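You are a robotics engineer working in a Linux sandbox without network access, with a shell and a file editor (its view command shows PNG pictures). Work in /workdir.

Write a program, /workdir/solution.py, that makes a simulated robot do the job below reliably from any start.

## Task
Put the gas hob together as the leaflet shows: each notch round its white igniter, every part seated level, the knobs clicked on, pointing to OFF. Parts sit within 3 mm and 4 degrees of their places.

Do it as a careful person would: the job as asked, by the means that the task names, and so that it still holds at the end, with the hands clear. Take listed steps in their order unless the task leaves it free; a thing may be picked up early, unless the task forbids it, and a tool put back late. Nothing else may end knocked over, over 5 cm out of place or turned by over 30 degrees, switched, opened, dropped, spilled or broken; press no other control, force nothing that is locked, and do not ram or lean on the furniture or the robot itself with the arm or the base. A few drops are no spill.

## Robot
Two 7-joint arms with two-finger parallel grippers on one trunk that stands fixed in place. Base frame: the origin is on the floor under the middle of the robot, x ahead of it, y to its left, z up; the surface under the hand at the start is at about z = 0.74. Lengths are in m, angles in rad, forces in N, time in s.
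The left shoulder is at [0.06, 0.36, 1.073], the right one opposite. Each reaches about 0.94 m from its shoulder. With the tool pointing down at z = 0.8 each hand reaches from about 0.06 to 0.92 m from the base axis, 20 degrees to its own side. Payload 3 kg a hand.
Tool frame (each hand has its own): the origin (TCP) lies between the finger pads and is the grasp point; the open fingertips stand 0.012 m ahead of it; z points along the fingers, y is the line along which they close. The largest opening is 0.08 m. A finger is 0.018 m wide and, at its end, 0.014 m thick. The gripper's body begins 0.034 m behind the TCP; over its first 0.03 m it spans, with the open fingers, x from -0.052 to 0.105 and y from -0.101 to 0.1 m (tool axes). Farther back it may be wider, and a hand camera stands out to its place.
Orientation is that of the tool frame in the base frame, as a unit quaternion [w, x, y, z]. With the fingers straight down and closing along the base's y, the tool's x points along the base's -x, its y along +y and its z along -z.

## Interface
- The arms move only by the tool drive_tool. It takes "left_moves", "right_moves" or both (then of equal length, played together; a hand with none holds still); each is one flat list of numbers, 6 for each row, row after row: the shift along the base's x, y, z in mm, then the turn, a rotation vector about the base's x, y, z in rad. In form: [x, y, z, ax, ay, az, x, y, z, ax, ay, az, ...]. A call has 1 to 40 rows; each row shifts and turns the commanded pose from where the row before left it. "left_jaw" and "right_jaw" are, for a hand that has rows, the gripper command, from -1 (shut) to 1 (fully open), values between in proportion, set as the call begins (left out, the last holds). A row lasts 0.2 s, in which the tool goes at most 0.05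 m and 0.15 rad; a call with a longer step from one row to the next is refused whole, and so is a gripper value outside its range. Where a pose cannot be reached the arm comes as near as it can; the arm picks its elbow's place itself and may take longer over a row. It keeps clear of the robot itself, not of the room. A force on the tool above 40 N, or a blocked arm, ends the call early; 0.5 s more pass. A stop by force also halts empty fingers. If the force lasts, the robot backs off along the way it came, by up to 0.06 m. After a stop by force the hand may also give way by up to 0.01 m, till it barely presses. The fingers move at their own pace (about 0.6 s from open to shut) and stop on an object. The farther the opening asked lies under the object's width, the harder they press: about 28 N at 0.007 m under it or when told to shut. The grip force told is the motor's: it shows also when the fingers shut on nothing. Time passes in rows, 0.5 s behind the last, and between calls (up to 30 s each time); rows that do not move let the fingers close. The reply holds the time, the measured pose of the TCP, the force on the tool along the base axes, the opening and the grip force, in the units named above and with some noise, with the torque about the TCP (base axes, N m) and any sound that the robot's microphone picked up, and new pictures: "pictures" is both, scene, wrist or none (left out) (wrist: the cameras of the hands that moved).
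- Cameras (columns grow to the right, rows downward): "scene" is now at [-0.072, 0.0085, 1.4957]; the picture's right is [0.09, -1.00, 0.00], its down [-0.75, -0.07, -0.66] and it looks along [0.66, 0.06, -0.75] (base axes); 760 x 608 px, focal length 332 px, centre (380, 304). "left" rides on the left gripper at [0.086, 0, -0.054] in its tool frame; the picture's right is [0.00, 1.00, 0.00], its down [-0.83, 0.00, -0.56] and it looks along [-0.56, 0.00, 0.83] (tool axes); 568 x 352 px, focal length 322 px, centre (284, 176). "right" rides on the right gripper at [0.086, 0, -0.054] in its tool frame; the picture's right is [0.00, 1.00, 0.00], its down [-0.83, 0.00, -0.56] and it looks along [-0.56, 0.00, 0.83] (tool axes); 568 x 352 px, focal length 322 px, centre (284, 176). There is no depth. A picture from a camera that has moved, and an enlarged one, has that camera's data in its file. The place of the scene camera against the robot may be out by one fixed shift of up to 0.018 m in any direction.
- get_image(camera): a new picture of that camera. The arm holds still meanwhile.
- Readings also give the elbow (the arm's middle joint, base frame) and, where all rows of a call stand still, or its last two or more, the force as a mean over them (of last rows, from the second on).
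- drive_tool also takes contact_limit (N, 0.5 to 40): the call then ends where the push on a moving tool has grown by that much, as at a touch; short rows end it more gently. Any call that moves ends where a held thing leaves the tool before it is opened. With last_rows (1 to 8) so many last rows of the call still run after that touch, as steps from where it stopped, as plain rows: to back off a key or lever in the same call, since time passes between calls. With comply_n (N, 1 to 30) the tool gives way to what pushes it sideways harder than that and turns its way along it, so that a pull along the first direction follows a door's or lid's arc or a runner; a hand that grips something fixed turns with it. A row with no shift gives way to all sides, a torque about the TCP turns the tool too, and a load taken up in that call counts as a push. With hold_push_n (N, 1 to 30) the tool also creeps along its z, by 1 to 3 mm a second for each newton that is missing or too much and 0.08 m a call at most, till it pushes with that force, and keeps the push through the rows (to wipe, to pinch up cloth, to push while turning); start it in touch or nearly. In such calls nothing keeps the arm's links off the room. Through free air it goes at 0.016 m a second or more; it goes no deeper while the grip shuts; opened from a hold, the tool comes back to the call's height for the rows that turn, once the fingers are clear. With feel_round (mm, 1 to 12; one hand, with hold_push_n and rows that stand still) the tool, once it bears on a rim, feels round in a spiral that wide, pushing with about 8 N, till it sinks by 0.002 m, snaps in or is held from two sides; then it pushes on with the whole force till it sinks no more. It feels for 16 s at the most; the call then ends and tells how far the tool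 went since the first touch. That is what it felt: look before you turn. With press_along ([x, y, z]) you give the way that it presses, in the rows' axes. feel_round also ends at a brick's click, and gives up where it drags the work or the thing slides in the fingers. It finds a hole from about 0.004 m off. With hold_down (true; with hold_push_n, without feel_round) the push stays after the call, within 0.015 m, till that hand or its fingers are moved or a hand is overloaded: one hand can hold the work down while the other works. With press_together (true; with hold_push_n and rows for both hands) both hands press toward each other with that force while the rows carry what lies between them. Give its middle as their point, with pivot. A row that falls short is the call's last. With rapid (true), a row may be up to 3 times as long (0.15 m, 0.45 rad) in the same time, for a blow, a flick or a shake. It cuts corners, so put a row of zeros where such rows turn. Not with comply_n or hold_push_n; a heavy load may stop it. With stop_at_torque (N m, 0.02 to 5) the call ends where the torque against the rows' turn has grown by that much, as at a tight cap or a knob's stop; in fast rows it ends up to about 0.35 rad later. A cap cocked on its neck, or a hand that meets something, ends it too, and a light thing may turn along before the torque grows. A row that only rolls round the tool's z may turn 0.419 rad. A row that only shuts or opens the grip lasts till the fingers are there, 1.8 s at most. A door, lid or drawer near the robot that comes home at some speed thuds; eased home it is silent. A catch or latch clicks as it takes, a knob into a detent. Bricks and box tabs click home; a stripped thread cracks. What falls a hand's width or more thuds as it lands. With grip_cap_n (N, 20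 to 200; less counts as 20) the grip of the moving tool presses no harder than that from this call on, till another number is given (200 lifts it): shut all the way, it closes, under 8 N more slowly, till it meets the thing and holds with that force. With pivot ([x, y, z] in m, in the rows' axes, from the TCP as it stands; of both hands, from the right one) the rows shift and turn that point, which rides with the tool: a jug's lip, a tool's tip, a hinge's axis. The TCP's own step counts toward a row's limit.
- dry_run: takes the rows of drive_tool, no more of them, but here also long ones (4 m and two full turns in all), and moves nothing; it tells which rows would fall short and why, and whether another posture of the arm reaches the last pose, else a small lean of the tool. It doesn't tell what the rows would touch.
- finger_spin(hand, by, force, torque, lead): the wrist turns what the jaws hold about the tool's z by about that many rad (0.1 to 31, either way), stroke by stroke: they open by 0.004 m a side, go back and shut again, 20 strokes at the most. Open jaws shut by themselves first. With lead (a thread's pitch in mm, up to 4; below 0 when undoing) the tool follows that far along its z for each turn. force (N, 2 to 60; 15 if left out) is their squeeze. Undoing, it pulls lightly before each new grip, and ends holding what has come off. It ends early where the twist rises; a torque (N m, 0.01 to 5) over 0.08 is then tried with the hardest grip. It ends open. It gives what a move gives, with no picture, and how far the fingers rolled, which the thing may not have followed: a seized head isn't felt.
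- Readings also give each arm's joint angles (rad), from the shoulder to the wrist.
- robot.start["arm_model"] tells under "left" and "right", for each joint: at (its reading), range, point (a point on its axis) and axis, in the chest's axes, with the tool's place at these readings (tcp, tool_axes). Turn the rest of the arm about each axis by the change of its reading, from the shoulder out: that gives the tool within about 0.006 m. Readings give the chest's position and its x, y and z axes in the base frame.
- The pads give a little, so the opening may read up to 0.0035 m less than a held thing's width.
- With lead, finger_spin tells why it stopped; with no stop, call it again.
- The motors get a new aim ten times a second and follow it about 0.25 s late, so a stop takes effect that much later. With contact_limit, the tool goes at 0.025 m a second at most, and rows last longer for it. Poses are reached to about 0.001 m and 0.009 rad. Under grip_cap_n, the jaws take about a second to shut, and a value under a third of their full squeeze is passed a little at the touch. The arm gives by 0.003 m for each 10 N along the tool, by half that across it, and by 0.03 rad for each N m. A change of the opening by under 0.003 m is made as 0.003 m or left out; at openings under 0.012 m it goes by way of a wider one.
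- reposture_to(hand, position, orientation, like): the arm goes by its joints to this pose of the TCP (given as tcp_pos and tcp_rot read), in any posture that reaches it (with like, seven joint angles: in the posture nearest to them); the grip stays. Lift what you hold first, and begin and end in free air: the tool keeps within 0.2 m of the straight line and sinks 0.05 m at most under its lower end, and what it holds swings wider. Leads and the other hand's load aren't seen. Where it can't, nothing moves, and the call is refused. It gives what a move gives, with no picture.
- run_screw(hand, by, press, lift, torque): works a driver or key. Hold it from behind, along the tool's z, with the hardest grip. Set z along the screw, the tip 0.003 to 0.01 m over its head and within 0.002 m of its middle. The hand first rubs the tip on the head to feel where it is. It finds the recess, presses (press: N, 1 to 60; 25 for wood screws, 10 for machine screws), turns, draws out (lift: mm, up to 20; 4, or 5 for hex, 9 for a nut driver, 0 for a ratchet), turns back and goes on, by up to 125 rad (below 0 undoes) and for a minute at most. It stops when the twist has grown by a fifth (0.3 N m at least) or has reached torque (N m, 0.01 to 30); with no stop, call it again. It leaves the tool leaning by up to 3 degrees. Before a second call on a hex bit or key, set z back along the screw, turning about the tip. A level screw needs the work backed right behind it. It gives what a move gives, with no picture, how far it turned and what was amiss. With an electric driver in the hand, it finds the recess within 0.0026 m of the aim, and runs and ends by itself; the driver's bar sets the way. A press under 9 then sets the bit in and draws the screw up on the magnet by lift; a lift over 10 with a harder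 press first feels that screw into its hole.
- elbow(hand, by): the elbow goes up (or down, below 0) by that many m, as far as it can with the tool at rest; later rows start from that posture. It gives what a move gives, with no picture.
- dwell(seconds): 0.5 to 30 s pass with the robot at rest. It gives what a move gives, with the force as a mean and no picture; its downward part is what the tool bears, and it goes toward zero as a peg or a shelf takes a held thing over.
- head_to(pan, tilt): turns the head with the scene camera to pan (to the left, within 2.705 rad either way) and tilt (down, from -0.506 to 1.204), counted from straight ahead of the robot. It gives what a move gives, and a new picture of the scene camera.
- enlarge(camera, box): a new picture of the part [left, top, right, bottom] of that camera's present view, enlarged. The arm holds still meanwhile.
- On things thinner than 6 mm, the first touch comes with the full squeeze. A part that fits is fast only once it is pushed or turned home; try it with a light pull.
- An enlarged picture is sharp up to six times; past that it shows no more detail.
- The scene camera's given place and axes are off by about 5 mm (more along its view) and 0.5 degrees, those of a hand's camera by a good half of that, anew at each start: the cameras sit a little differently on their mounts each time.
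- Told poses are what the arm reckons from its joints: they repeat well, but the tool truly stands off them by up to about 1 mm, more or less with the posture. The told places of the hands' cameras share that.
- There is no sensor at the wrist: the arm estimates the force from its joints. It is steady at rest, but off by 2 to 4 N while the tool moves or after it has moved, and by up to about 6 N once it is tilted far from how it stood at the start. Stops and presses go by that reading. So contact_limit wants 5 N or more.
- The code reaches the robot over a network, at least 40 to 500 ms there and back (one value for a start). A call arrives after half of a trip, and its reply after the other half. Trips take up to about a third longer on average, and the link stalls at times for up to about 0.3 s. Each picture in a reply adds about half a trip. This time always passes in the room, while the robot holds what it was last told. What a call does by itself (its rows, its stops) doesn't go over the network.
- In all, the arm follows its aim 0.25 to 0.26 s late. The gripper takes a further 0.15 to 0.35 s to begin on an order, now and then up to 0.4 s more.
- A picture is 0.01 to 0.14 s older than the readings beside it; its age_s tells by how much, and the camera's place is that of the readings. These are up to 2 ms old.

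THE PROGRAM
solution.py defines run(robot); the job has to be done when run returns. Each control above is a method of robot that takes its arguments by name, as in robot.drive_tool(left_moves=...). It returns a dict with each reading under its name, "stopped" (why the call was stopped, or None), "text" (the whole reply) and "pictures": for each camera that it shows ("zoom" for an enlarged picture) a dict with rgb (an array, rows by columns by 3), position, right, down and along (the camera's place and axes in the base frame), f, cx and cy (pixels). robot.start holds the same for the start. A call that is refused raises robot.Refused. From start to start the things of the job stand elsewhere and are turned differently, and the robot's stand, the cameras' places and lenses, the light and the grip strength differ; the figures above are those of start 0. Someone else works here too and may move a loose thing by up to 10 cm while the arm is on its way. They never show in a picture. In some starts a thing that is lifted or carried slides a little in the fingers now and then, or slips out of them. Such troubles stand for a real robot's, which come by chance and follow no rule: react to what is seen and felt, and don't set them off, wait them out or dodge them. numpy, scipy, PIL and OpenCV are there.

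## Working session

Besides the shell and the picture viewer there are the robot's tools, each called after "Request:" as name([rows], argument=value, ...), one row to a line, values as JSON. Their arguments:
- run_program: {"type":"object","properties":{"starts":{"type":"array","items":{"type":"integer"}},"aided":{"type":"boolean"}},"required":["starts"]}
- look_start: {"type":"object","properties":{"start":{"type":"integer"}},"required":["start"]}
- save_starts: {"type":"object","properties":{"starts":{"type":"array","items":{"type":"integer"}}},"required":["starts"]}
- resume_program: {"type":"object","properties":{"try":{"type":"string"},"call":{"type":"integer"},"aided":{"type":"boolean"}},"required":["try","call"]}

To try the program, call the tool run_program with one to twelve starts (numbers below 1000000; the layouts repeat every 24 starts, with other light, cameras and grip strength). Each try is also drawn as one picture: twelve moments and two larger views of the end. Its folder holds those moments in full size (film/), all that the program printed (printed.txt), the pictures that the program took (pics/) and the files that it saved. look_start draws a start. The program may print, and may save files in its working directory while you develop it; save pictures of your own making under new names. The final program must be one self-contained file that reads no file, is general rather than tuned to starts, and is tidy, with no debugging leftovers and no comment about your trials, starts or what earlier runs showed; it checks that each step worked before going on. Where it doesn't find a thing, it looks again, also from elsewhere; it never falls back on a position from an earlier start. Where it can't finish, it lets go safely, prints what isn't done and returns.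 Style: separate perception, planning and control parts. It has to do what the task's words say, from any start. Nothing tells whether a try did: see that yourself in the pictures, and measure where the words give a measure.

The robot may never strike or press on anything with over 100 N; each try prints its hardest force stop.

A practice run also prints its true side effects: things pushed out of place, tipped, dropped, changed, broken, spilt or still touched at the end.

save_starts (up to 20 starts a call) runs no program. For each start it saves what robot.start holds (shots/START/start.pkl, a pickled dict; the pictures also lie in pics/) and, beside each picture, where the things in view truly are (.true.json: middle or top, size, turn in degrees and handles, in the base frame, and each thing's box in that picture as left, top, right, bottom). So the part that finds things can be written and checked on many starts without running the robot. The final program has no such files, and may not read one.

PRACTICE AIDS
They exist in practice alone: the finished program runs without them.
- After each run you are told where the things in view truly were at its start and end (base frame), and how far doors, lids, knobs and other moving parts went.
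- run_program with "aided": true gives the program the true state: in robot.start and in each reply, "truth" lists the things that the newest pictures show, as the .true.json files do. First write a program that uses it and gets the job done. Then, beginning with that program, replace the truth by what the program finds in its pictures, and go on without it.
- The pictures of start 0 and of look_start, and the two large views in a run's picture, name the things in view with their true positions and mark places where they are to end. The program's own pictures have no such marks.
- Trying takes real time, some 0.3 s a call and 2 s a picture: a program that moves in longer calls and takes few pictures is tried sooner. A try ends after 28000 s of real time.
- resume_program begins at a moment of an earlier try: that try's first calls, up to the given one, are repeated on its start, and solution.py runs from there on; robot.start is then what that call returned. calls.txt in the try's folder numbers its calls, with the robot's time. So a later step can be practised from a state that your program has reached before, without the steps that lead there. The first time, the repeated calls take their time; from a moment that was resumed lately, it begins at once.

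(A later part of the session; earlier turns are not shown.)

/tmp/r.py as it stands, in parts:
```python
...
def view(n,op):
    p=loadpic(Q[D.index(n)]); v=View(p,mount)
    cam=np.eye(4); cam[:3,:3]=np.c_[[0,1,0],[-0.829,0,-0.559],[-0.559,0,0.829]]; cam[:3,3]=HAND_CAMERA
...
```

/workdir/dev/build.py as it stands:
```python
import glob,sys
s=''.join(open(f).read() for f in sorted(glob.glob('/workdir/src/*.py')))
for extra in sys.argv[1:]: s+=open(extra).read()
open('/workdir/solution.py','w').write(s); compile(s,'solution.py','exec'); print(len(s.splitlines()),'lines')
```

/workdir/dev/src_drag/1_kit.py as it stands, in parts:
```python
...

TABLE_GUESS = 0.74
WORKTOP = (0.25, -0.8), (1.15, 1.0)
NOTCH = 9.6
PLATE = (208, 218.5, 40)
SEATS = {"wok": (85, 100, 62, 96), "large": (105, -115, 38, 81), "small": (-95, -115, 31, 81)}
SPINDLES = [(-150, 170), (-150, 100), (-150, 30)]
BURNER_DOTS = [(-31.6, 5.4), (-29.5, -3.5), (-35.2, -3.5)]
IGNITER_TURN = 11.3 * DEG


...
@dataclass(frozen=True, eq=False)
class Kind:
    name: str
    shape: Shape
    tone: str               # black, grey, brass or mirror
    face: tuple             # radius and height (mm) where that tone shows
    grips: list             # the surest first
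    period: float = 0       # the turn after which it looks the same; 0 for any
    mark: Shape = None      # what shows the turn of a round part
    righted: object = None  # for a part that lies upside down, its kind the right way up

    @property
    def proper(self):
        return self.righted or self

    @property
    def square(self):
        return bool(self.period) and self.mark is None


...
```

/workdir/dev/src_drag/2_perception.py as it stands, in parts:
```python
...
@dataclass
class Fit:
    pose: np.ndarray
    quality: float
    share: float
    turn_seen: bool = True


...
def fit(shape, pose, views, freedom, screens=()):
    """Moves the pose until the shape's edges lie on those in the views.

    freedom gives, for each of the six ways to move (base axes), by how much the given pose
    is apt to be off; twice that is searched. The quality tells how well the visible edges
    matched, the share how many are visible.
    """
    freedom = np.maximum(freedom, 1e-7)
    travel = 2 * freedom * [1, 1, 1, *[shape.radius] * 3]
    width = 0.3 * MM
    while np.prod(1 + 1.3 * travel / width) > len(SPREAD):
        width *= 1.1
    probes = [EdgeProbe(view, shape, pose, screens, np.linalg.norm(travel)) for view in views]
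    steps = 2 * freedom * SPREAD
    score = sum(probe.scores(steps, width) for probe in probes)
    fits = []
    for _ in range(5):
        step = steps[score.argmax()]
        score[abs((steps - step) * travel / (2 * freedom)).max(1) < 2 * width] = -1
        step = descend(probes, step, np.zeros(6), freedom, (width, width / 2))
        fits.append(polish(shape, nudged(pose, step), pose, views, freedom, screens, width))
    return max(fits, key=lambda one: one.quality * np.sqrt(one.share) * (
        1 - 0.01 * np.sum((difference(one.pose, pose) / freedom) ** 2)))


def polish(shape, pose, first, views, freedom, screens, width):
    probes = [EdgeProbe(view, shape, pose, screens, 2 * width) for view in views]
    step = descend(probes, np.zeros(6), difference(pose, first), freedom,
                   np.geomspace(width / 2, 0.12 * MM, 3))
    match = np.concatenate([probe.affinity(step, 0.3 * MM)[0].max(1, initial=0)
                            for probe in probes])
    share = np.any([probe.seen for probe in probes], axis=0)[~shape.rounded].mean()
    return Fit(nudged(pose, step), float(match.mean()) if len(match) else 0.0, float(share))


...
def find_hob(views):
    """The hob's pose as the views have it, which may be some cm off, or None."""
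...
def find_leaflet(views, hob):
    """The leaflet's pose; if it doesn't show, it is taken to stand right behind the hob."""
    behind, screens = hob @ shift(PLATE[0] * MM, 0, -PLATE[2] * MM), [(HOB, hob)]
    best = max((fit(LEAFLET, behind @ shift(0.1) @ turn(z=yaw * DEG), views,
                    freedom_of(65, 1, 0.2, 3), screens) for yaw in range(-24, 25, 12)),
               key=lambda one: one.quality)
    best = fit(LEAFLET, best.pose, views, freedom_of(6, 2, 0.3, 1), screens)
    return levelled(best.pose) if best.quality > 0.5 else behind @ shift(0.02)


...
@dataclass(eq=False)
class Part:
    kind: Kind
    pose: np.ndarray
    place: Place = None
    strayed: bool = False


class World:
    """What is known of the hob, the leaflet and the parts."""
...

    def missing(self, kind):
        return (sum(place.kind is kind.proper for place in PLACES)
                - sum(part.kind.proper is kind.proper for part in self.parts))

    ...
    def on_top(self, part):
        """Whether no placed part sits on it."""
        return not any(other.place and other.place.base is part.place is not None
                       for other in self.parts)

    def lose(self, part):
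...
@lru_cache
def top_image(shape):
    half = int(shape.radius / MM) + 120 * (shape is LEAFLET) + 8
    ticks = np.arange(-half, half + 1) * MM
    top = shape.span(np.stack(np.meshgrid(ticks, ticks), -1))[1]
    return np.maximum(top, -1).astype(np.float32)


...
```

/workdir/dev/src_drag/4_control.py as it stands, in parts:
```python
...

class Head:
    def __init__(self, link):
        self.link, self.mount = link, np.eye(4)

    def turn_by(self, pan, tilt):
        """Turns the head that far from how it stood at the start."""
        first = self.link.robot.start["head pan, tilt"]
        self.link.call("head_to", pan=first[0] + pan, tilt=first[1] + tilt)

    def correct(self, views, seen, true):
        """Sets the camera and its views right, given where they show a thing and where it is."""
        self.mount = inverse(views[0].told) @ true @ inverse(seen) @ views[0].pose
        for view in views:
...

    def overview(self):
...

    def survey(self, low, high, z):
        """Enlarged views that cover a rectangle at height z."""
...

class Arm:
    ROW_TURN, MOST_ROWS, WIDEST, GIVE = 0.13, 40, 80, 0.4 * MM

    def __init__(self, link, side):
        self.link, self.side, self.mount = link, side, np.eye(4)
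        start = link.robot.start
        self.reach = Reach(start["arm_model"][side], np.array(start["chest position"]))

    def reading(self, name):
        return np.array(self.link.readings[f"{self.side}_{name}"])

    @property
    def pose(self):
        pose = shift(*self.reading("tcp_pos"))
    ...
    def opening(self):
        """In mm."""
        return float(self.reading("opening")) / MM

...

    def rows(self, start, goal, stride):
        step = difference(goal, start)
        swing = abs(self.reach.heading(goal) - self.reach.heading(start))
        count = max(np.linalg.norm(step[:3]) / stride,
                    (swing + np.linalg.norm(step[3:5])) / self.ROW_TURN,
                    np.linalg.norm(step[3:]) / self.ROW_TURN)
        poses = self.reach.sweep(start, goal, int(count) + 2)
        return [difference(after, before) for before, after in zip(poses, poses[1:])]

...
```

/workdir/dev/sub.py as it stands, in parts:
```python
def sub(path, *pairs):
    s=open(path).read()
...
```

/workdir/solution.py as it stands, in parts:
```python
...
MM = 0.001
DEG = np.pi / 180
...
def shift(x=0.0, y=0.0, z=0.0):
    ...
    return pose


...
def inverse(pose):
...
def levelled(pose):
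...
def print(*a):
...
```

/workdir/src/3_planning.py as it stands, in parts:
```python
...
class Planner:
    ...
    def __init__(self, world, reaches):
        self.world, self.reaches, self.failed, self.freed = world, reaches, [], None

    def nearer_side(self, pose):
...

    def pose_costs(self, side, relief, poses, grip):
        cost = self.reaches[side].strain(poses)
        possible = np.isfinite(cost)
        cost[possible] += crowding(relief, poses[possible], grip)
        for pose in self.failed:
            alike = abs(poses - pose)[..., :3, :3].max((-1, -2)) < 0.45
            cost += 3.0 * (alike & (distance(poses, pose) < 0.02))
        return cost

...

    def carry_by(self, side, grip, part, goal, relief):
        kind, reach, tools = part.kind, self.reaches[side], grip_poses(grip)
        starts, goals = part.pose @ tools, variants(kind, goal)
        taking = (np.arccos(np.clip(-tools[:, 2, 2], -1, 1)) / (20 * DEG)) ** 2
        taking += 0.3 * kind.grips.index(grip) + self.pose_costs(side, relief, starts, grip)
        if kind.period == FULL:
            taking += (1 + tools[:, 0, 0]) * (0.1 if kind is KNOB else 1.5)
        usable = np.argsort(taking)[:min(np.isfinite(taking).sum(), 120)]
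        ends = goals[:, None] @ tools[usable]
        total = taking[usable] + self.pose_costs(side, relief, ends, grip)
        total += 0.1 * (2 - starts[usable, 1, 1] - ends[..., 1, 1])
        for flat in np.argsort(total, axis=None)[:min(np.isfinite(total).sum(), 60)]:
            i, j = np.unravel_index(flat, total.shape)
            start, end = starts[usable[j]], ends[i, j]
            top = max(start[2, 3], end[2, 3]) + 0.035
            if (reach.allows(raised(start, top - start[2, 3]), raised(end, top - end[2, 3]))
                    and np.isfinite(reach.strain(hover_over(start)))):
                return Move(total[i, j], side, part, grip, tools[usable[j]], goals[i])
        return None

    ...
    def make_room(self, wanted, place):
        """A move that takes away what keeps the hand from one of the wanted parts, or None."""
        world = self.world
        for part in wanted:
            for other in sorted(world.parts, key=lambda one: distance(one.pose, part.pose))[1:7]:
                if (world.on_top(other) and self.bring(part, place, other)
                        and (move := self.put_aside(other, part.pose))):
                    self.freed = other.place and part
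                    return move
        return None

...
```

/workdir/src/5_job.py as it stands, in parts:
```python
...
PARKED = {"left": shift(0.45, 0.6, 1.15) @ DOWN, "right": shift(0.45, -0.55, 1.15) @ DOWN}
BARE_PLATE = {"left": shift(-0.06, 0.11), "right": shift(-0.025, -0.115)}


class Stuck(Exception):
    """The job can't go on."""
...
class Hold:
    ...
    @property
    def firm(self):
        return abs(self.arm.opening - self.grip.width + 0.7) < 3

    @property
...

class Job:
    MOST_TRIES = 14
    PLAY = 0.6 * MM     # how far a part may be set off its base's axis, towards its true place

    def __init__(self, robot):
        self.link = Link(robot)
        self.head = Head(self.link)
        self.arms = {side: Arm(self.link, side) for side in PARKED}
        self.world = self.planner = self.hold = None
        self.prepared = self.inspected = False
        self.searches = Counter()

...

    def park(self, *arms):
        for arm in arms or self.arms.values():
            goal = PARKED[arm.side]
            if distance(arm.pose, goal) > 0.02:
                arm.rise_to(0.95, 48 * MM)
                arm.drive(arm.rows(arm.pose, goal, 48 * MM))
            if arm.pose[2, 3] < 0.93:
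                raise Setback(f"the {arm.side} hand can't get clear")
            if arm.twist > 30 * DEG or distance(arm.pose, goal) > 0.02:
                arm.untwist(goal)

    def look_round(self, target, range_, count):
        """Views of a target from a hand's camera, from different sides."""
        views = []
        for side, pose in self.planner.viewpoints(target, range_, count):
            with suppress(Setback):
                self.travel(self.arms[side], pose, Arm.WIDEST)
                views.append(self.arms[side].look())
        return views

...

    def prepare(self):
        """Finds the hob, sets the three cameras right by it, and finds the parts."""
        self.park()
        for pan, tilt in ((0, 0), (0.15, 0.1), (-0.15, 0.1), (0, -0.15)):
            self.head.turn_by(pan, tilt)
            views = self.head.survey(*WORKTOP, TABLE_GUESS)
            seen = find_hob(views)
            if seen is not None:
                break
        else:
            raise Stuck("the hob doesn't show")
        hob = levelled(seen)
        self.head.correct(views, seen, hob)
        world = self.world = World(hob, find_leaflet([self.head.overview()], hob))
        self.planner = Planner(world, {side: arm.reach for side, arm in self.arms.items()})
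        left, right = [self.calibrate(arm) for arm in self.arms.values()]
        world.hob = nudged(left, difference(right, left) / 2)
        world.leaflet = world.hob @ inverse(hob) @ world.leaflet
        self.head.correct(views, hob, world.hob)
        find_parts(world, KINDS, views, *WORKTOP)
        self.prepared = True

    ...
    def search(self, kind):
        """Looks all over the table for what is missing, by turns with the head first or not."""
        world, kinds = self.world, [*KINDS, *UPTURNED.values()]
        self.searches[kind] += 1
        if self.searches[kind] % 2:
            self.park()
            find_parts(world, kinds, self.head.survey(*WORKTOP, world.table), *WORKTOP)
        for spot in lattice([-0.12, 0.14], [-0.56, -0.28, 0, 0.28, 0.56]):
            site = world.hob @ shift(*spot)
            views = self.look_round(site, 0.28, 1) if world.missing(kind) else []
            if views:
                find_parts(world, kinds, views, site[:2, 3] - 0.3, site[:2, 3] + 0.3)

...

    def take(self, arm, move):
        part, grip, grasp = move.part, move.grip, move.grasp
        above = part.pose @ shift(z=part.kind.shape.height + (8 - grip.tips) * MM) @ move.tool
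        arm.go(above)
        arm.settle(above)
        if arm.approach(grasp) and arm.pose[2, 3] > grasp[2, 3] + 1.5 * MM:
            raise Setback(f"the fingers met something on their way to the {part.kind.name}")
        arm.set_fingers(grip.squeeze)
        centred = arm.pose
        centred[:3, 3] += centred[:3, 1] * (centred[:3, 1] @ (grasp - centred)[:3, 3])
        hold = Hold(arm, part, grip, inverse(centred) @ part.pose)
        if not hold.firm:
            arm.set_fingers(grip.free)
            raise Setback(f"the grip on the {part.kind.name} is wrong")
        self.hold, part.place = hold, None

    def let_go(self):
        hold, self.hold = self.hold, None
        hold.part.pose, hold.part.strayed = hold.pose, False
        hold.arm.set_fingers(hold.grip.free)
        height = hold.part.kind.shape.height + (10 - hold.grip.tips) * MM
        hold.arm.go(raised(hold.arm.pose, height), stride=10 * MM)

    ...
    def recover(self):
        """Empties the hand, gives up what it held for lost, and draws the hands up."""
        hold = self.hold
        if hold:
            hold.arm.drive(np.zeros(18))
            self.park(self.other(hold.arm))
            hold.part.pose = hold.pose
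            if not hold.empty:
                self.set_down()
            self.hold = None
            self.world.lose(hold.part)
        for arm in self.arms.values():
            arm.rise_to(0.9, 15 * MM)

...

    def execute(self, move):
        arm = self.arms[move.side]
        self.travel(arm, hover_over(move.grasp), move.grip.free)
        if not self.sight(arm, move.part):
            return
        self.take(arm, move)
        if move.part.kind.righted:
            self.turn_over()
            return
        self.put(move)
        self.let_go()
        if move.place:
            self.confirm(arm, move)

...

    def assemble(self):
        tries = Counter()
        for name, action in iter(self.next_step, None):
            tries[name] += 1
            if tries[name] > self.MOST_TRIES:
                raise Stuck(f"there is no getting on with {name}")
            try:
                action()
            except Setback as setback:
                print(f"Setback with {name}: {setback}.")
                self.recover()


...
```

View /tmp/leaflets.png

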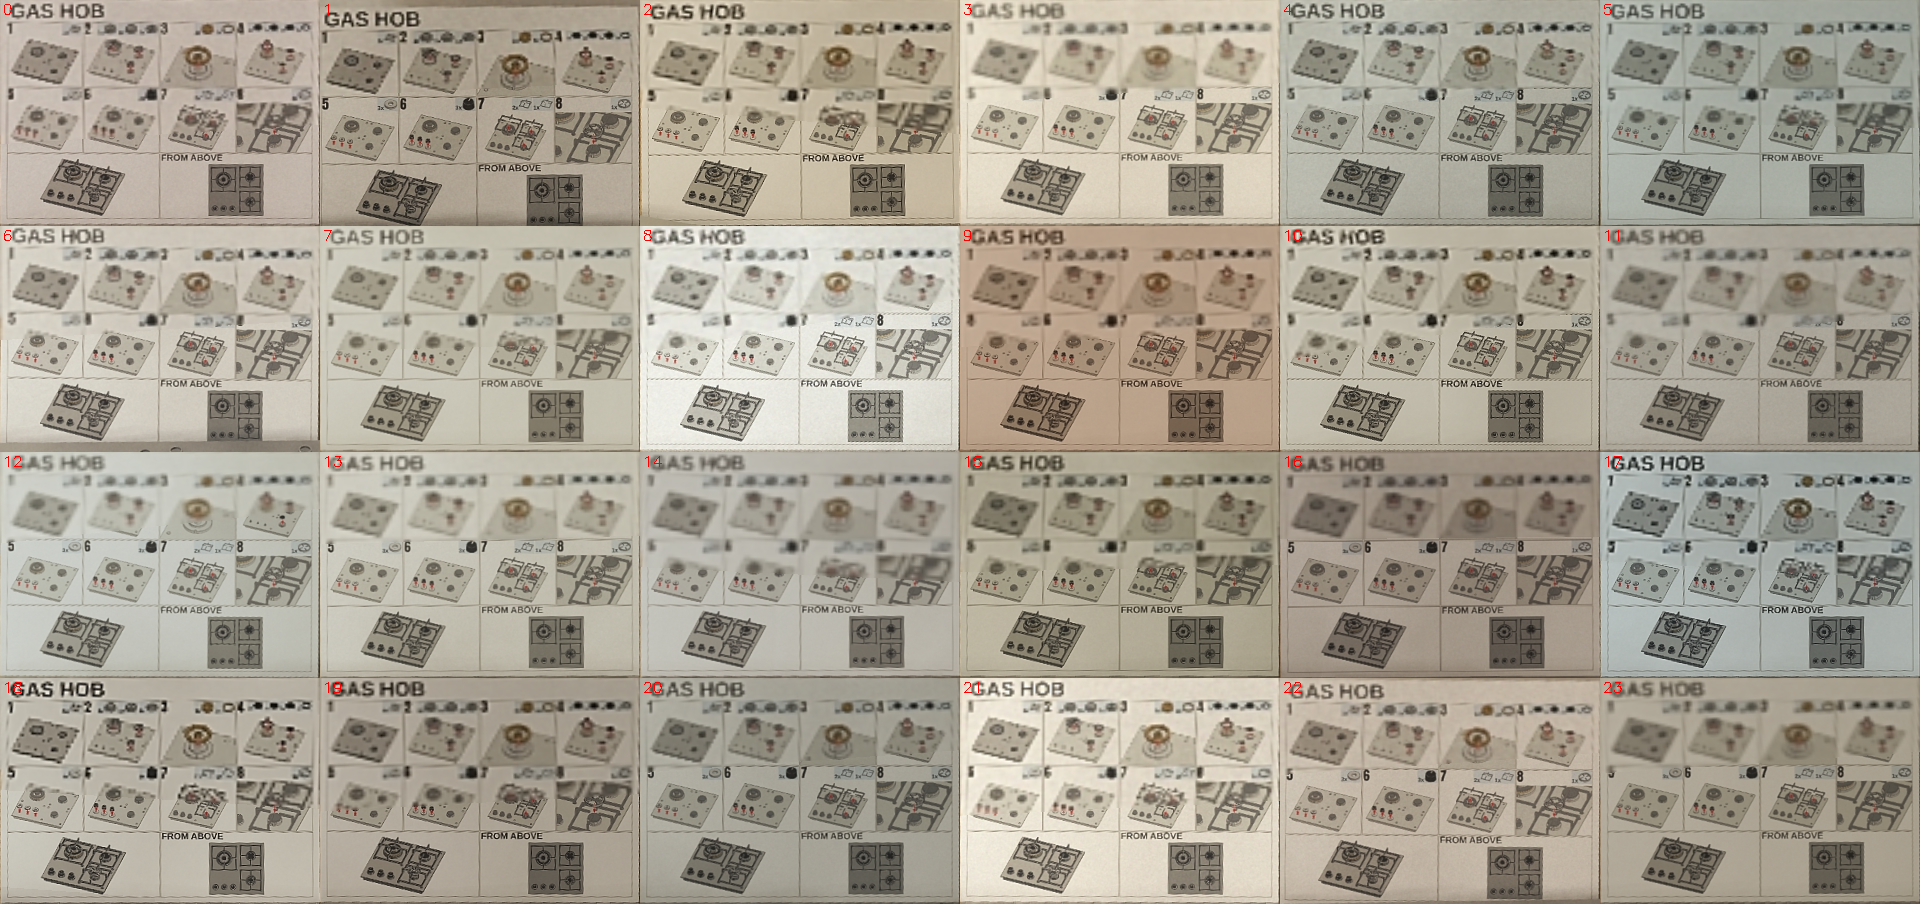

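```bash
cd /workdir && cat > /tmp/ed.py <<'EOF'
exec(open('dev/sub.py').read())
sub('src/1_kit.py','''TABLE_GUESS = 0.74
WORKTOP = (0.25, -0.8), (1.15, 1.0)
NOTCH = 9.6
PLATE = (208, 218.5, 40)
SEATS = {''','''TABLE_GUESS = 0.74
WORKTOP = (0.25, -0.8), (1.15, 1.0)     # the corners of the area that is searched

# The make of the hob, in mm from the middle of its plate.
NOTCH = 9.6                 # the width of a notch for an igniter
PLATE = (208, 218.5, 40)    # half its depth, half its width, its height
# For each burner: x, y, its radius and half the side of its pan support.
SEATS = {''',
'''BURNER_DOTS = [(-31.6, 5.4), (-29.5, -3.5), (-35.2, -3.5)]
IGNITER_TURN = 11.3 * DEG
''','''BURNER_DOTS = [(-31.6, 5.4), (-29.5, -3.5), (-35.2, -3.5)]      # printed in front of the spindles
IGNITER_TURN = 11.3 * DEG   # from the front of a burner round to its igniter
''',
'''class Kind:
    name: str
''','''class Kind:
    """A kind of part: how it looks and how it can be held."""
    name: str
''')
sub('src/2_perception.py',
'''class Fit:
    pose''','''class Fit:
    """Where a shape was found, how well its edges matched, and what share of them showed."""
    pose''',
'''is searched. The quality tells how well the visible edges
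    matched, the share how many are visible.
''','''is searched. Screens are the (shape, pose) of what may hide it.
''',
'''def polish(shape, pose, first, views, freedom, screens, width):
''','''def polish(shape, pose, first, views, freedom, screens, width):
    """The last, fine stage of a fit that began at the pose first."""
''',
'''    """The leaflet's pose; if it doesn't show, it is taken to stand right behind the hob."""
''','''    """The pose of the leaflet, which the hands have to keep clear of, or None."""
''',
'''best.quality > 0.5 else behind @ shift(0.02)''','''best.quality > 0.4 else None''',
'''class Part:
    kind: Kind
''','''class Part:
    """A part: in a place, or loose; it has strayed if it fell or sat badly."""
    kind: Kind
''',
'''        return not any(other.place and other.place.base is part.place is not None
                       for other in self.parts)
''','''        return part.place is None or not any(
            other.place and other.place.base is part.place for other in self.parts)
''',
'''    def missing(self, kind):
''','''    def missing(self, kind):
        """How many parts of a kind haven't been found."""
''',
'''def top_image(shape):
''','''def top_image(shape):
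    """The heights of a shape in cells of a millimetre, with its origin in the middle."""
''')
sub('src/3_planning.py',
'''        self.world, self.reaches, self.failed, self.freed = world, reaches, [], None
''','''        self.world, self.reaches = world, reaches
        self.failed = []    # tool poses of the moves that went wrong
        self.freed = None   # a part to take away before the one lifted off to free it goes back
''',
'''                    self.freed = other.place and part
''','''                    self.freed = part if other.place else None
''',
'''    def carry_by(self, side, grip, part, goal, relief):
''','''    def carry_by(self, side, grip, part, goal, relief):
        """The cheapest carry with this arm and this grip, or None."""
''',
'''    def pose_costs(self, side, relief, poses, grip):
''','''    def pose_costs(self, side, relief, poses, grip):
        """The cost of each tool pose; infinite where the hand can't be."""
''')
sub('src/4_control.py',
'''class Head:
''','''class Head:
    """The head and its scene camera."""

''',
'''class Arm:
    ROW_TURN, MOST_ROWS, WIDEST, GIVE = 0.13, 40, 80, 0.4 * MM
''','''class Arm:
    """One arm with its gripper and its camera; openings are in mm."""

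    ROW_TURN, MOST_ROWS, WIDEST = 0.13, 40, 80
    GIVE = 0.4 * MM     # how far the tool is driven on for each newton of a press
''',
'''        """In mm."""
''','',
'''    def rows(self, start, goal, stride):
''','''    def rows(self, start, goal, stride):
        """The rows of a straight way, none of them longer than the stride."""
''')
sub('src/5_job.py',
'''BARE_PLATE = {"left": shift(-0.06, 0.11), "right": shift(-0.025, -0.115)}
''','''BARE_PLATE = {"left": shift(-0.06, 0.11), "right": shift(-0.025, -0.115)}   # in the hob's frame
HEAD_TURNS = (0, 0), (0.15, 0.1), (-0.15, 0.1), (0, -0.15)
''',
'''    def firm(self):
''','''    def firm(self):
        """Whether the opening is that of the grip, less what the pads give."""
''',
'''class Job:
    MOST_TRIES''','''class Job:
    """Fills the leaflet's places one by one: sights a part, takes it, sets it down, checks it."""

    MOST_TRIES''',
'''    def park(self, *arms):
''','''    def park(self, *arms):
        """Brings these hands, or both, high up and aside, out of the head's view."""
''',
'''    def prepare(self):
        """Finds the hob, sets the three cameras right by it, and finds the parts."""
        self.park()
        for pan, tilt in ((0, 0), (0.15, 0.1), (-0.15, 0.1), (0, -0.15)):
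            self.head.turn_by(pan, tilt)
            views = self.head.survey(*WORKTOP, TABLE_GUESS)
            seen = find_hob(views)
            if seen is not None:
                break
        else:
            raise Stuck("the hob doesn't show")
        hob = levelled(seen)
        self.head.correct(views, seen, hob)
        world = self.world = World(hob, find_leaflet([self.head.overview()], hob))
''','''    def look_about(self):
        """Turns the head until the hob and the leaflet show; returns their poses and the views."""
        for pan, tilt in HEAD_TURNS:
            self.head.turn_by(pan, tilt)
            views = self.head.survey(*WORKTOP, TABLE_GUESS)
            seen = find_hob(views)
            if seen is not None:
                hob = levelled(seen)
                self.head.correct(views, seen, hob)
                leaflet = find_leaflet([self.head.overview()], hob)
                if leaflet is not None:
                    return hob, leaflet, views
        raise Stuck("the hob and its leaflet don't show")

    def prepare(self):
        """Finds the hob, sets the three cameras right by it, and finds the parts."""
        self.park()
        hob, leaflet, views = self.look_about()
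        world = self.world = World(hob, leaflet)
''',
'''        world.leaflet = world.hob @ inverse(hob) @ world.leaflet
''','''        world.leaflet = world.hob @ inverse(hob) @ leaflet
''',
'''        """Looks all over the table for what is missing, by turns with the head first or not."""
''','''        """Looks all over the table for a missing part; every second time with the hands alone."""
''',
'''    def take(self, arm, move):
''','''    def take(self, arm, move):
        """Lowers the fingers to the grasp and checks by their opening that they hold the part."""
''',
'''    def let_go(self):
''','''    def let_go(self):
        """Frees the held part and lifts the fingers clear of it."""
''',
'''            self.park(self.other(hold.arm))
            hold.part.pose = hold.pose
''','''            with suppress(Setback):
                self.park(self.other(hold.arm))
            hold.part.pose = hold.pose
''',
'''    def execute(self, move):
''','''    def execute(self, move):
        """Carries out a move; it is left to be planned anew if the part lies otherwise."""
''',
'''    def assemble(self):
''','''    def assemble(self):
        """Takes step after step, and after a setback tries again."""
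''')
EOF
python3 /tmp/ed.py && python3 dev/build.py && awk 'length>100{print FILENAME": "FNR": "length}' solution.py; python3 -m pyflakes solution.py 2>&1 | head; python3 - <<'EOF'
import ast,re,collections
s=open('/workdir/solution.py').read(); t=ast.parse(s)
names=[n.name for n in ast.walk(t) if isinstance(n,(ast.FunctionDef,ast.ClassDef))]
names+=[x.id for n in t.body if isinstance(n,ast.Assign) for tg in n.targets for x in ast.walk(tg) if isinstance(x,ast.Name)]
names+=[a.asname or a.name for n in t.body if isinstance(n,(ast.Import,ast.ImportFrom)) for a in n.names]
used=collections.Counter([n.id for n in ast.walk(t) if isinstance(n,ast.Name) and isinstance(n.ctx,ast.Load)]+[n.attr for n in ast.walk(t) if isinstance(n,ast.Attribute) and isinstance(n.ctx,ast.Load)])
print('unused',[n for n in names if not used[n] and not n.startswith('__')])
stored={n.attr for n in ast.walk(t) if isinstance(n,ast.Attribute) and isinstance(n.ctx,ast.Store)}
print('attrs never read',[a for a in stored if not used[a]])
EOF
grep -n -i -E 'truth|trial|\brun [0-9]|start [0-9]|debug|TODO|open\(' solution.py
```

```text
2049 lines
python3.13: No module named pyflakes
unused ['run']
attrs never read []
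```

```bash
cd /workdir && rm -rf dev/src_035 && cp -r src dev/src_035 && cat dev/tail_drop.py && python3 dev/build.py dev/tail.py dev/tail_drop.py; df -h /workdir /tmp | tail -2; free -g | head -2
```

```text
# ----- development only: lets parts fall mid-carry, to test the recovery -----
_drive = Arm.drive
_inj = {'rng': None, 'done': Counter()}
_CHANCE = {'wok burner base': .5, 'large burner crown': .4, 'small burner crown': .4, 'brass flame ring': .3, 'brass inner crown': .5,
           'black ring cap': .3, 'wok burner cap': .35, 'large burner cap': .35, 'small burner cap': .35, 'knob bezel': .1, 'control knob': .35,
           'large pan support': .5, 'small pan support': .35, 'coffee pot ring': .6}
def _dropping_drive(self, rows, opening=None, **options):
    job, f = _last.get('job'), _sys._getframe(1)
    if job and job.hold and f.f_code.co_name == 'go' and f.f_back.f_code.co_name == 'put' and len(f.f_locals['corners']) > 2:
        if _inj['rng'] is None: _inj['rng'] = np.random.default_rng(int(abs(job.world.hob[0, 3]) * 1e9) % 100000)
        rng, name = _inj['rng'], job.hold.part.kind.name
        if rng.random() < _CHANCE[name] and _inj['done'][name] < 1 + (name[:4] in ('cont',)) and not job.hold.part.strayed:
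            _inj['done'][name] += 1
            rows = np.reshape(rows, (-1, 6)); k = int(rng.integers(2, len(rows) - 1))
            r = _drive(self, rows[:k])
            if r['stopped']: return r
            _drive(self, np.r_[rows[k:k + 3], np.zeros((2, 6))], job.hold.grip.free)
            r = dict(_drive(self, np.zeros((5, 6)), job.hold.grip.squeeze)); r['stopped'] = 'INJECTED'
            print('DROP', name, k, len(rows), _desc(job.hold.pose))
            return r
    return _drive(self, rows, opening, **options)
Arm.drive = _dropping_drive
2163 lines
/dev/vda        252G  4.9G   77G   6% /
/dev/vda        252G  4.9G   77G   6% /
               total        used        free      shared  buff/cache   available
Mem:               3           0           3           0           0           3
```

Request:
run_program(starts=[40,41,42,43,44,45,46,47], aided=true)

```text
start 40: the program ran to its end; ended at 1795 s after 981 calls; force stops 0; side effects: none; picture: runs/035_start40/film.png
truly, at the start (base frame, m): wok burner base middle [0.615, -0.227, 0.752], turned -65.0 degrees; brass flame ring middle [0.807, 0.675, 0.748], turned -88.0 degrees; black ring cap middle [0.602, 0.676, 0.745], turned -101.0 degrees; brass inner crown middle [0.424, -0.179, 0.749], turned -89.0 degrees; wok burner cap middle [0.473, -0.243, 0.746], turned -105.0 degrees; large burner crown middle [0.64, -0.365, 0.75], turned -128.0 degrees; large burner cap middle [0.758, -0.398, 0.746], turned -70.0 degrees; small burner crown middle [0.64, -0.485, 0.75], turned -120.0 degrees; small burner cap middle [0.876, -0.385, 0.746], turned -80.0 degrees; knob bezel middle [0.403, -0.29, 0.744], turned -82.0 degrees; knob bezel middle [0.414, -0.416, 0.744], turned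 -73.0 degrees; knob bezel middle [0.447, -0.49, 0.744], turned -107.0 degrees; large pan support middle [0.539, 0.456, 0.768], turned -95.0 degrees; small pan support middle [0.792, 0.471, 0.768], turned -89.0 degrees; small pan support middle [0.838, -0.236, 0.768], turned -97.0 degrees; coffee pot ring middle [0.444, 0.666, 0.746], turned -81.0 degrees
truly, at the end (base frame, m): wok burner base middle [0.705, 0.201, 0.794], turned -91.0 degrees; brass flame ring middle [0.705, 0.201, 0.802], turned -65.0 degrees; black ring cap middle [0.704, 0.2, 0.809], turned -106.0 degrees; wok burner cap middle [0.705, 0.2, 0.817], turned -79.0 degrees; large burner crown middle [0.724, -0.016, 0.792], turned -90.0 degrees; large burner cap middle [0.725, -0.016, 0.802], turned 31.0 degrees; small burner crown middle [0.524, -0.014, 0.792], turned -90.0 degrees; small burner cap middle [0.525, -0.014, 0.802], turned 126.0 degrees; knob bezel middle [0.469, 0.13, 0.784], turned -113.0 degrees; knob bezel middle [0.469, 0.27, 0.784], turned -74.0 degrees; knob bezel middle [0.47, 0.199, 0.784], turned -62.0 degrees; large pan support middle [0.705, 0.2, 0.808], turned 0.0 degrees; small pan support middle [0.725, -0.015, 0.808], turned -180.0 degrees; small pan support middle [0.525, -0.015, 0.808], turned 0.0 degrees; coffee pot ring middle [0.516, 0.084, 0.811], turned -74.0 degrees; control knob middle [0.47, 0.27, 0.8], turned -91.0 degrees

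start 41: the program ran to its end; ended at 1417 s after 699 calls; force stops 0; side effects: none; picture: runs/035_start41/film.png
truly, at the start (base frame, m): wok burner base middle [0.641, -0.222, 0.752], turned -59.0 degrees; brass flame ring middle [0.784, 0.676, 0.748], turned -52.0 degrees; black ring cap middle [0.617, 0.689, 0.745], turned -99.0 degrees; brass inner crown middle [0.475, -0.182, 0.749], turned -86.0 degrees; wok burner cap middle [0.408, -0.263, 0.746], turned -98.0 degrees; large burner crown middle [0.619, -0.365, 0.75], turned -150.0 degrees; large burner cap middle [0.753, -0.44, 0.746], turned -106.0 degrees; small burner crown middle [0.622, -0.515, 0.75], turned -95.0 degrees; small burner cap middle [0.904, -0.403, 0.746], turned -98.0 degrees; knob bezel middle [0.408, -0.345, 0.744], turned -91.0 degrees; knob bezel middle [0.441, -0.411, 0.744], turned -84.0 degrees; knob bezel middle [0.435, -0.48, 0.744], turned -89.0 degrees; large pan support middle [0.517, 0.451, 0.768], turned -94.0 degrees; small pan support middle [0.829, 0.457, 0.768], turned -85.0 degrees; small pan support middle [0.857, -0.245, 0.768], turned -98.0 degrees; coffee pot ring middle [0.472, 0.659, 0.746], turned -76.0 degrees
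truly, at the end (base frame, m): wok burner base middle [0.705, 0.201, 0.794], turned -91.0 degrees; brass flame ring middle [0.705, 0.201, 0.802], turned -13.0 degrees; black ring cap middle [0.704, 0.201, 0.809], turned -104.0 degrees; brass inner crown middle [0.705, 0.202, 0.807], turned -17.0 degrees; wok burner cap middle [0.705, 0.202, 0.817], turned 59.0 degrees; large burner crown middle [0.724, -0.015, 0.792], turned -90.0 degrees; large burner cap middle [0.724, -0.015, 0.802], turned 101.0 degrees; small burner crown middle [0.524, -0.015, 0.792], turned -89.0 degrees; small burner cap middle [0.525, -0.015, 0.802], turned -57.0 degrees; knob bezel middle [0.469, 0.13, 0.784], turned -46.0 degrees; knob bezel middle [0.47, 0.199, 0.784], turned -39.0 degrees; knob bezel middle [0.469, 0.27, 0.784], turned -119.0 degrees; large pan support middle [0.705, 0.2, 0.808], turned -180.0 degrees; small pan support middle [0.725, -0.014, 0.808], turned -180.0 degrees; small pan support middle [0.525, -0.015, 0.808], turned -90.0 degrees; coffee pot ring middle [0.525, -0.014, 0.835], turned -90.0 degrees

start 42: the program ran to its end; ended at 1265 s after 669 calls; force stops 0; side effects: none; picture: runs/035_start42/film.png
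truly, at the start (base frame, m): wok burner base middle [0.649, -0.228, 0.752], turned -60.0 degrees; brass flame ring middle [0.81, 0.663, 0.748], turned -112.0 degrees; black ring cap middle [0.645, 0.693, 0.745], turned -89.0 degrees; brass inner crown middle [0.446, -0.181, 0.749], turned -116.0 degrees; wok burner cap middle [0.518, -0.266, 0.746], turned -78.0 degrees; large burner crown middle [0.64, -0.365, 0.75], turned -128.0 degrees; large burner cap middle [0.753, -0.424, 0.746], turned -87.0 degrees; small burner crown middle [0.651, -0.511, 0.75], turned -132.0 degrees; small burner cap middle [0.886, -0.448, 0.746], turned -71.0 degrees; knob bezel middle [0.448, -0.347, 0.744], turned -81.0 degrees; knob bezel middle [0.433, -0.421, 0.744], turned -90.0 degrees; knob bezel middle [0.403, -0.498, 0.744], turned -74.0 degrees; large pan support middle [0.536, 0.458, 0.768], turned -97.0 degrees; small pan support middle [0.868, 0.436, 0.768], turned -88.0 degrees; small pan support middle [0.897, -0.25, 0.768], turned -74.0 degrees; coffee pot ring middle [0.467, 0.682, 0.746], turned -126.0 degrees
truly, at the end (base frame, m): wok burner base middle [0.705, 0.199, 0.794], turned -91.0 degrees; brass flame ring middle [0.705, 0.199, 0.802], turned 168.0 degrees; black ring cap middle [0.705, 0.2, 0.809], turned -64.0 degrees; brass inner crown middle [0.706, 0.199, 0.807], turned -59.0 degrees; wok burner cap middle [0.705, 0.199, 0.817], turned -21.0 degrees; large burner crown middle [0.725, -0.015, 0.792], turned -90.0 degrees; large burner cap middle [0.725, -0.015, 0.802], turned -91.0 degrees; small burner crown middle [0.524, -0.016, 0.792], turned -89.0 degrees; small burner cap middle [0.524, -0.016, 0.802], turned -59.0 degrees; knob bezel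 middle [0.469, 0.269, 0.784], turned -81.0 degrees; knob bezel middle [0.47, 0.199, 0.784], turned 30.0 degrees; knob bezel middle [0.469, 0.129, 0.784], turned -29.0 degrees; large pan support middle [0.705, 0.2, 0.808], turned 90.0 degrees; small pan support middle [0.725, -0.015, 0.808], turned 179.0 degrees; small pan support middle [0.525, -0.015, 0.808], turned 0.0 degrees; coffee pot ring middle [0.524, -0.014, 0.835], turned -90.0 degrees

start 43: the program ran to its end; ended at 1156 s after 619 calls; force stops 0; side effects: none; picture: runs/035_start43/film.png
truly, at the start (base frame, m): wok burner base middle [0.612, -0.226, 0.752], turned -75.0 degrees; brass flame ring middle [0.816, 0.669, 0.748], turned -108.0 degrees; black ring cap middle [0.593, 0.642, 0.745], turned -83.0 degrees; brass inner crown middle [0.464, -0.182, 0.749], turned -72.0 degrees; wok burner cap middle [0.397, -0.175, 0.746], turned -105.0 degrees; large burner crown middle [0.666, -0.367, 0.75], turned -110.0 degrees; large burner cap middle [0.766, -0.441, 0.746], turned -87.0 degrees; small burner crown middle [0.643, -0.478, 0.75], turned -87.0 degrees; small burner cap middle [0.904, -0.411, 0.746], turned -69.0 degrees; knob bezel middle [0.429, -0.263, 0.744], turned -83.0 degrees; knob bezel middle [0.426, -0.398, 0.744], turned -125.0 degrees; knob bezel middle [0.436, -0.512, 0.744], turned -103.0 degrees; large pan support middle [0.528, 0.45, 0.768], turned -95.0 degrees; small pan support middle [0.814, 0.446, 0.768], turned -85.0 degrees; small pan support middle [0.851, -0.243, 0.768], turned -78.0 degrees; coffee pot ring middle [0.429, 0.65, 0.746], turned -124.0 degrees
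truly, at the end (base frame, m): wok burner base middle [0.704, 0.201, 0.794], turned -90.0 degrees; brass flame ring middle [0.705, 0.2, 0.802], turned -53.0 degrees; black ring cap middle [0.704, 0.2, 0.809], turned -58.0 degrees; brass inner crown middle [0.705, 0.201, 0.807], turned 12.0 degrees; wok burner cap middle [0.705, 0.201, 0.817], turned 16.0 degrees; large burner crown middle [0.725, -0.015, 0.792], turned -89.0 degrees; large burner cap middle [0.724, -0.015, 0.802], turned -45.0 degrees; small burner crown middle [0.525, -0.015, 0.792], turned -90.0 degrees; small burner cap middle [0.525, -0.015, 0.802], turned 72.0 degrees; knob bezel middle [0.47, 0.129, 0.784], turned -37.0 degrees; knob bezel middle [0.469, 0.269, 0.784], turned -129.0 degrees; knob bezel middle [0.47, 0.2, 0.784], turned -59.0 degrees; large pan support middle [0.705, 0.201, 0.808], turned 180.0 degrees; small pan support middle [0.725, -0.016, 0.808], turned -180.0 degrees; small pan support middle [0.525, -0.015, 0.808], turned -90.0 degrees; coffee pot ring middle [0.524, -0.014, 0.835], turned -90.0 degrees

start 44: the program ran to its end; ended at 1527 s after 897 calls; force stops 0; side effects: none; picture: runs/035_start44/film.png
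truly, at the start (base frame, m): wok burner base middle [0.621, -0.234, 0.752], turned -63.0 degrees; brass flame ring middle [0.773, 0.663, 0.748], turned -109.0 degrees; black ring cap middle [0.607, 0.666, 0.745], turned -112.0 degrees; brass inner crown middle [0.497, -0.181, 0.749], turned -79.0 degrees; wok burner cap middle [0.472, -0.25, 0.746], turned -107.0 degrees; large burner crown middle [0.64, -0.365, 0.75], turned -128.0 degrees; large burner cap middle [0.754, -0.426, 0.746], turned -73.0 degrees; small burner crown middle [0.633, -0.495, 0.75], turned -132.0 degrees; small burner cap middle [0.878, -0.388, 0.746], turned -97.0 degrees; knob bezel middle [0.402, -0.32, 0.744], turned -74.0 degrees; knob bezel middle [0.402, -0.399, 0.744], turned -96.0 degrees; knob bezel middle [0.447, -0.486, 0.744], turned -69.0 degrees; large pan support middle [0.505, 0.452, 0.768], turned -96.0 degrees; small pan support middle [0.848, 0.449, 0.768], turned -81.0 degrees; small pan support middle [0.839, -0.243, 0.768], turned -99.0 degrees; coffee pot ring middle [0.455, 0.626, 0.746], turned -95.0 degrees
truly, at the end (base frame, m): wok burner base middle [0.704, 0.199, 0.794], turned -89.0 degrees; brass flame ring middle [0.704, 0.2, 0.802], turned -95.0 degrees; black ring cap middle [0.704, 0.2, 0.809], turned 179.0 degrees; wok burner cap middle [0.704, 0.2, 0.817], turned -52.0 degrees; large burner crown middle [0.724, -0.015, 0.792], turned -90.0 degrees; large burner cap middle [0.724, -0.015, 0.802], turned 118.0 degrees; small burner crown middle [0.524, -0.015, 0.792], turned -89.0 degrees; small burner cap middle [0.525, -0.015, 0.802], turned -71.0 degrees; knob bezel middle [0.469, 0.199, 0.784], turned -29.0 degrees; knob bezel middle [0.47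, 0.129, 0.784], turned -51.0 degrees; knob bezel middle [0.47, 0.27, 0.784], turned -70.0 degrees; large pan support middle [0.705, 0.2, 0.808], turned -180.0 degrees; small pan support middle [0.524, -0.015, 0.808], turned -90.0 degrees; small pan support middle [0.725, -0.015, 0.808], turned 0.0 degrees; coffee pot ring middle [0.52, 0.018, 0.841], turned -92.0 degrees; control knob middle [0.47, 0.27, 0.8], turned -91.0 degrees

start 45: the program ran to its end; ended at 1246 s after 591 calls; force stops 0; side effects: none; picture: runs/035_start45/film.png
truly, at the start (base frame, m): wok burner base middle [0.645, -0.248, 0.752], turned -87.0 degrees; brass flame ring middle [0.912, 0.596, 0.748], turned -97.0 degrees; black ring cap middle [0.701, 0.652, 0.745], turned -114.0 degrees; brass inner crown middle [0.506, -0.189, 0.749], turned -92.0 degrees; wok burner cap middle [0.406, -0.206, 0.746], turned -57.0 degrees; large burner crown middle [0.64, -0.365, 0.75], turned -128.0 degrees; large burner cap middle [0.754, -0.433, 0.746], turned -103.0 degrees; small burner crown middle [0.628, -0.484, 0.75], turned -108.0 degrees; small burner cap middle [0.878, -0.398, 0.746], turned -77.0 degrees; knob bezel middle [0.443, -0.339, 0.744], turned -68.0 degrees; knob bezel middle [0.422, -0.418, 0.744], turned -82.0 degrees; knob bezel middle [0.439, -0.506, 0.744], turned -68.0 degrees; large pan support middle [0.492, 0.454, 0.768], turned -82.0 degrees; small pan support middle [0.842, 0.427, 0.768], turned -91.0 degrees; small pan support middle [0.831, -0.238, 0.768], turned -92.0 degrees; coffee pot ring middle [0.51, 0.639, 0.746], turned -79.0 degrees
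truly, at the end (base frame, m): wok burner base middle [0.704, 0.199, 0.794], turned -90.0 degrees; brass flame ring middle [0.705, 0.2, 0.802], turned 30.0 degrees; black ring cap middle [0.705, 0.201, 0.809], turned -118.0 degrees; brass inner crown middle [0.705, 0.199, 0.807], turned -3.0 degrees; wok burner cap middle [0.705, 0.2, 0.817], turned 29.0 degrees; large burner crown middle [0.724, -0.015, 0.792], turned -90.0 degrees; large burner cap middle [0.725, -0.015, 0.802], turned 44.0 degrees; small burner crown middle [0.525, -0.015, 0.792], turned -90.0 degrees; small burner cap middle [0.524, -0.015, 0.802], turned -67.0 degrees; knob bezel middle [0.469, 0.27, 0.784], turned -69.0 degrees; knob bezel middle [0.469, 0.129, 0.784], turned -37.0 degrees; knob bezel middle [0.47, 0.2, 0.784], turned -23.0 degrees; large pan support middle [0.705, 0.2, 0.808], turned 180.0 degrees; small pan support middle [0.525, -0.015, 0.808], turned 180.0 degrees; small pan support middle [0.725, -0.015, 0.808], turned 0.0 degrees; coffee pot ring middle [0.524, -0.014, 0.835], turned -180.0 degrees

start 46: the program ran to its end; ended at 1310 s after 643 calls; force stops 0; side effects: none; picture: runs/035_start46/film.png
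truly, at the start (base frame, m): wok burner base middle [0.641, -0.238, 0.752], turned -75.0 degrees; brass flame ring middle [0.792, 0.639, 0.748], turned -76.0 degrees; black ring cap middle [0.627, 0.689, 0.745], turned -92.0 degrees; brass inner crown middle [0.518, -0.173, 0.749], turned -60.0 degrees; wok burner cap middle [0.519, -0.253, 0.746], turned -83.0 degrees; large burner crown middle [0.617, -0.365, 0.75], turned -114.0 degrees; large burner cap middle [0.755, -0.438, 0.746], turned -102.0 degrees; small burner crown middle [0.613, -0.496, 0.75], turned -113.0 degrees; small burner cap middle [0.869, -0.4, 0.746], turned -88.0 degrees; knob bezel middle [0.441, -0.277, 0.744], turned -109.0 degrees; knob bezel middle [0.424, -0.407, 0.744], turned -93.0 degrees; knob bezel middle [0.399, -0.491, 0.744], turned -103.0 degrees; large pan support middle [0.481, 0.46, 0.768], turned -97.0 degrees; small pan support middle [0.73, 0.45, 0.768], turned -107.0 degrees; small pan support middle [0.896, -0.247, 0.768], turned -81.0 degrees; coffee pot ring middle [0.461, 0.67, 0.746], turned -118.0 degrees
truly, at the end (base frame, m): wok burner base middle [0.705, 0.199, 0.794], turned -92.0 degrees; brass flame ring middle [0.705, 0.2, 0.802], turned -34.0 degrees; black ring cap middle [0.705, 0.201, 0.809], turned -96.0 degrees; brass inner crown middle [0.705, 0.199, 0.807], turned 27.0 degrees; wok burner cap middle [0.705, 0.2, 0.817], turned 77.0 degrees; large burner crown middle [0.725, -0.015, 0.792], turned -90.0 degrees; large burner cap middle [0.725, -0.015, 0.802], turned 44.0 degrees; small burner crown middle [0.524, -0.015, 0.792], turned -90.0 degrees; small burner cap middle [0.524, -0.015, 0.802], turned 104.0 degrees; knob bezel middle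 [0.469, 0.27, 0.784], turned -47.0 degrees; knob bezel middle [0.469, 0.129, 0.784], turned -49.0 degrees; knob bezel middle [0.469, 0.2, 0.784], turned -73.0 degrees; large pan support middle [0.705, 0.2, 0.808], turned 90.0 degrees; small pan support middle [0.725, -0.014, 0.808], turned 180.0 degrees; small pan support middle [0.526, -0.015, 0.808], turned 0.0 degrees; coffee pot ring middle [0.525, -0.015, 0.835], turned -90.0 degrees

start 47: the program ran to its end; ended at 1179 s after 597 calls; force stops 0; side effects: none; picture: runs/035_start47/film.png
truly, at the start (base frame, m): wok burner base middle [0.622, -0.229, 0.752], turned -46.0 degrees; brass flame ring middle [0.771, 0.685, 0.748], turned -119.0 degrees; black ring cap middle [0.608, 0.643, 0.745], turned -102.0 degrees; brass inner crown middle [0.464, -0.166, 0.749], turned -101.0 degrees; wok burner cap middle [0.482, -0.257, 0.746], turned -82.0 degrees; large burner crown middle [0.64, -0.365, 0.75], turned -128.0 degrees; large burner cap middle [0.768, -0.404, 0.746], turned -84.0 degrees; small burner crown middle [0.652, -0.511, 0.75], turned -101.0 degrees; small burner cap middle [0.893, -0.401, 0.746], turned -66.0 degrees; knob bezel middle [0.403, -0.323, 0.744], turned -91.0 degrees; knob bezel middle [0.409, -0.394, 0.744], turned -108.0 degrees; knob bezel middle [0.422, -0.494, 0.744], turned -97.0 degrees; large pan support middle [0.546, 0.436, 0.768], turned -90.0 degrees; small pan support middle [0.812, 0.427, 0.768], turned -88.0 degrees; small pan support middle [0.828, -0.254, 0.768], turned -82.0 degrees; coffee pot ring middle [0.431, 0.657, 0.746], turned -66.0 degrees
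truly, at the end (base frame, m): wok burner base middle [0.705, 0.199, 0.794], turned -89.0 degrees; brass flame ring middle [0.705, 0.199, 0.802], turned -89.0 degrees; black ring cap middle [0.705, 0.199, 0.809], turned -89.0 degrees; wok burner cap middle [0.706, 0.199, 0.817], turned -85.0 degrees; large burner crown middle [0.724, -0.016, 0.792], turned -89.0 degrees; large burner cap middle [0.724, -0.016, 0.802], turned -148.0 degrees; small burner crown middle [0.524, -0.015, 0.792], turned -90.0 degrees; small burner cap middle [0.524, -0.015, 0.802], turned -40.0 degrees; knob bezel middle [0.47, 0.13, 0.784], turned -60.0 degrees; knob bezel middle [0.469, 0.199, 0.784], turned -32.0 degrees; knob bezel middle [0.469, 0.27, 0.784], turned -97.0 degrees; large pan support middle [0.705, 0.201, 0.808], turned 180.0 degrees; small pan support middle [0.726, -0.015, 0.808], turned 180.0 degrees; small pan support middle [0.525, -0.016, 0.808], turned -90.0 degrees; coffee pot ring middle [0.525, -0.015, 0.835], turned -90.0 degrees; control knob middle [0.47, 0.2, 0.8], turned -90.0 degrees
```

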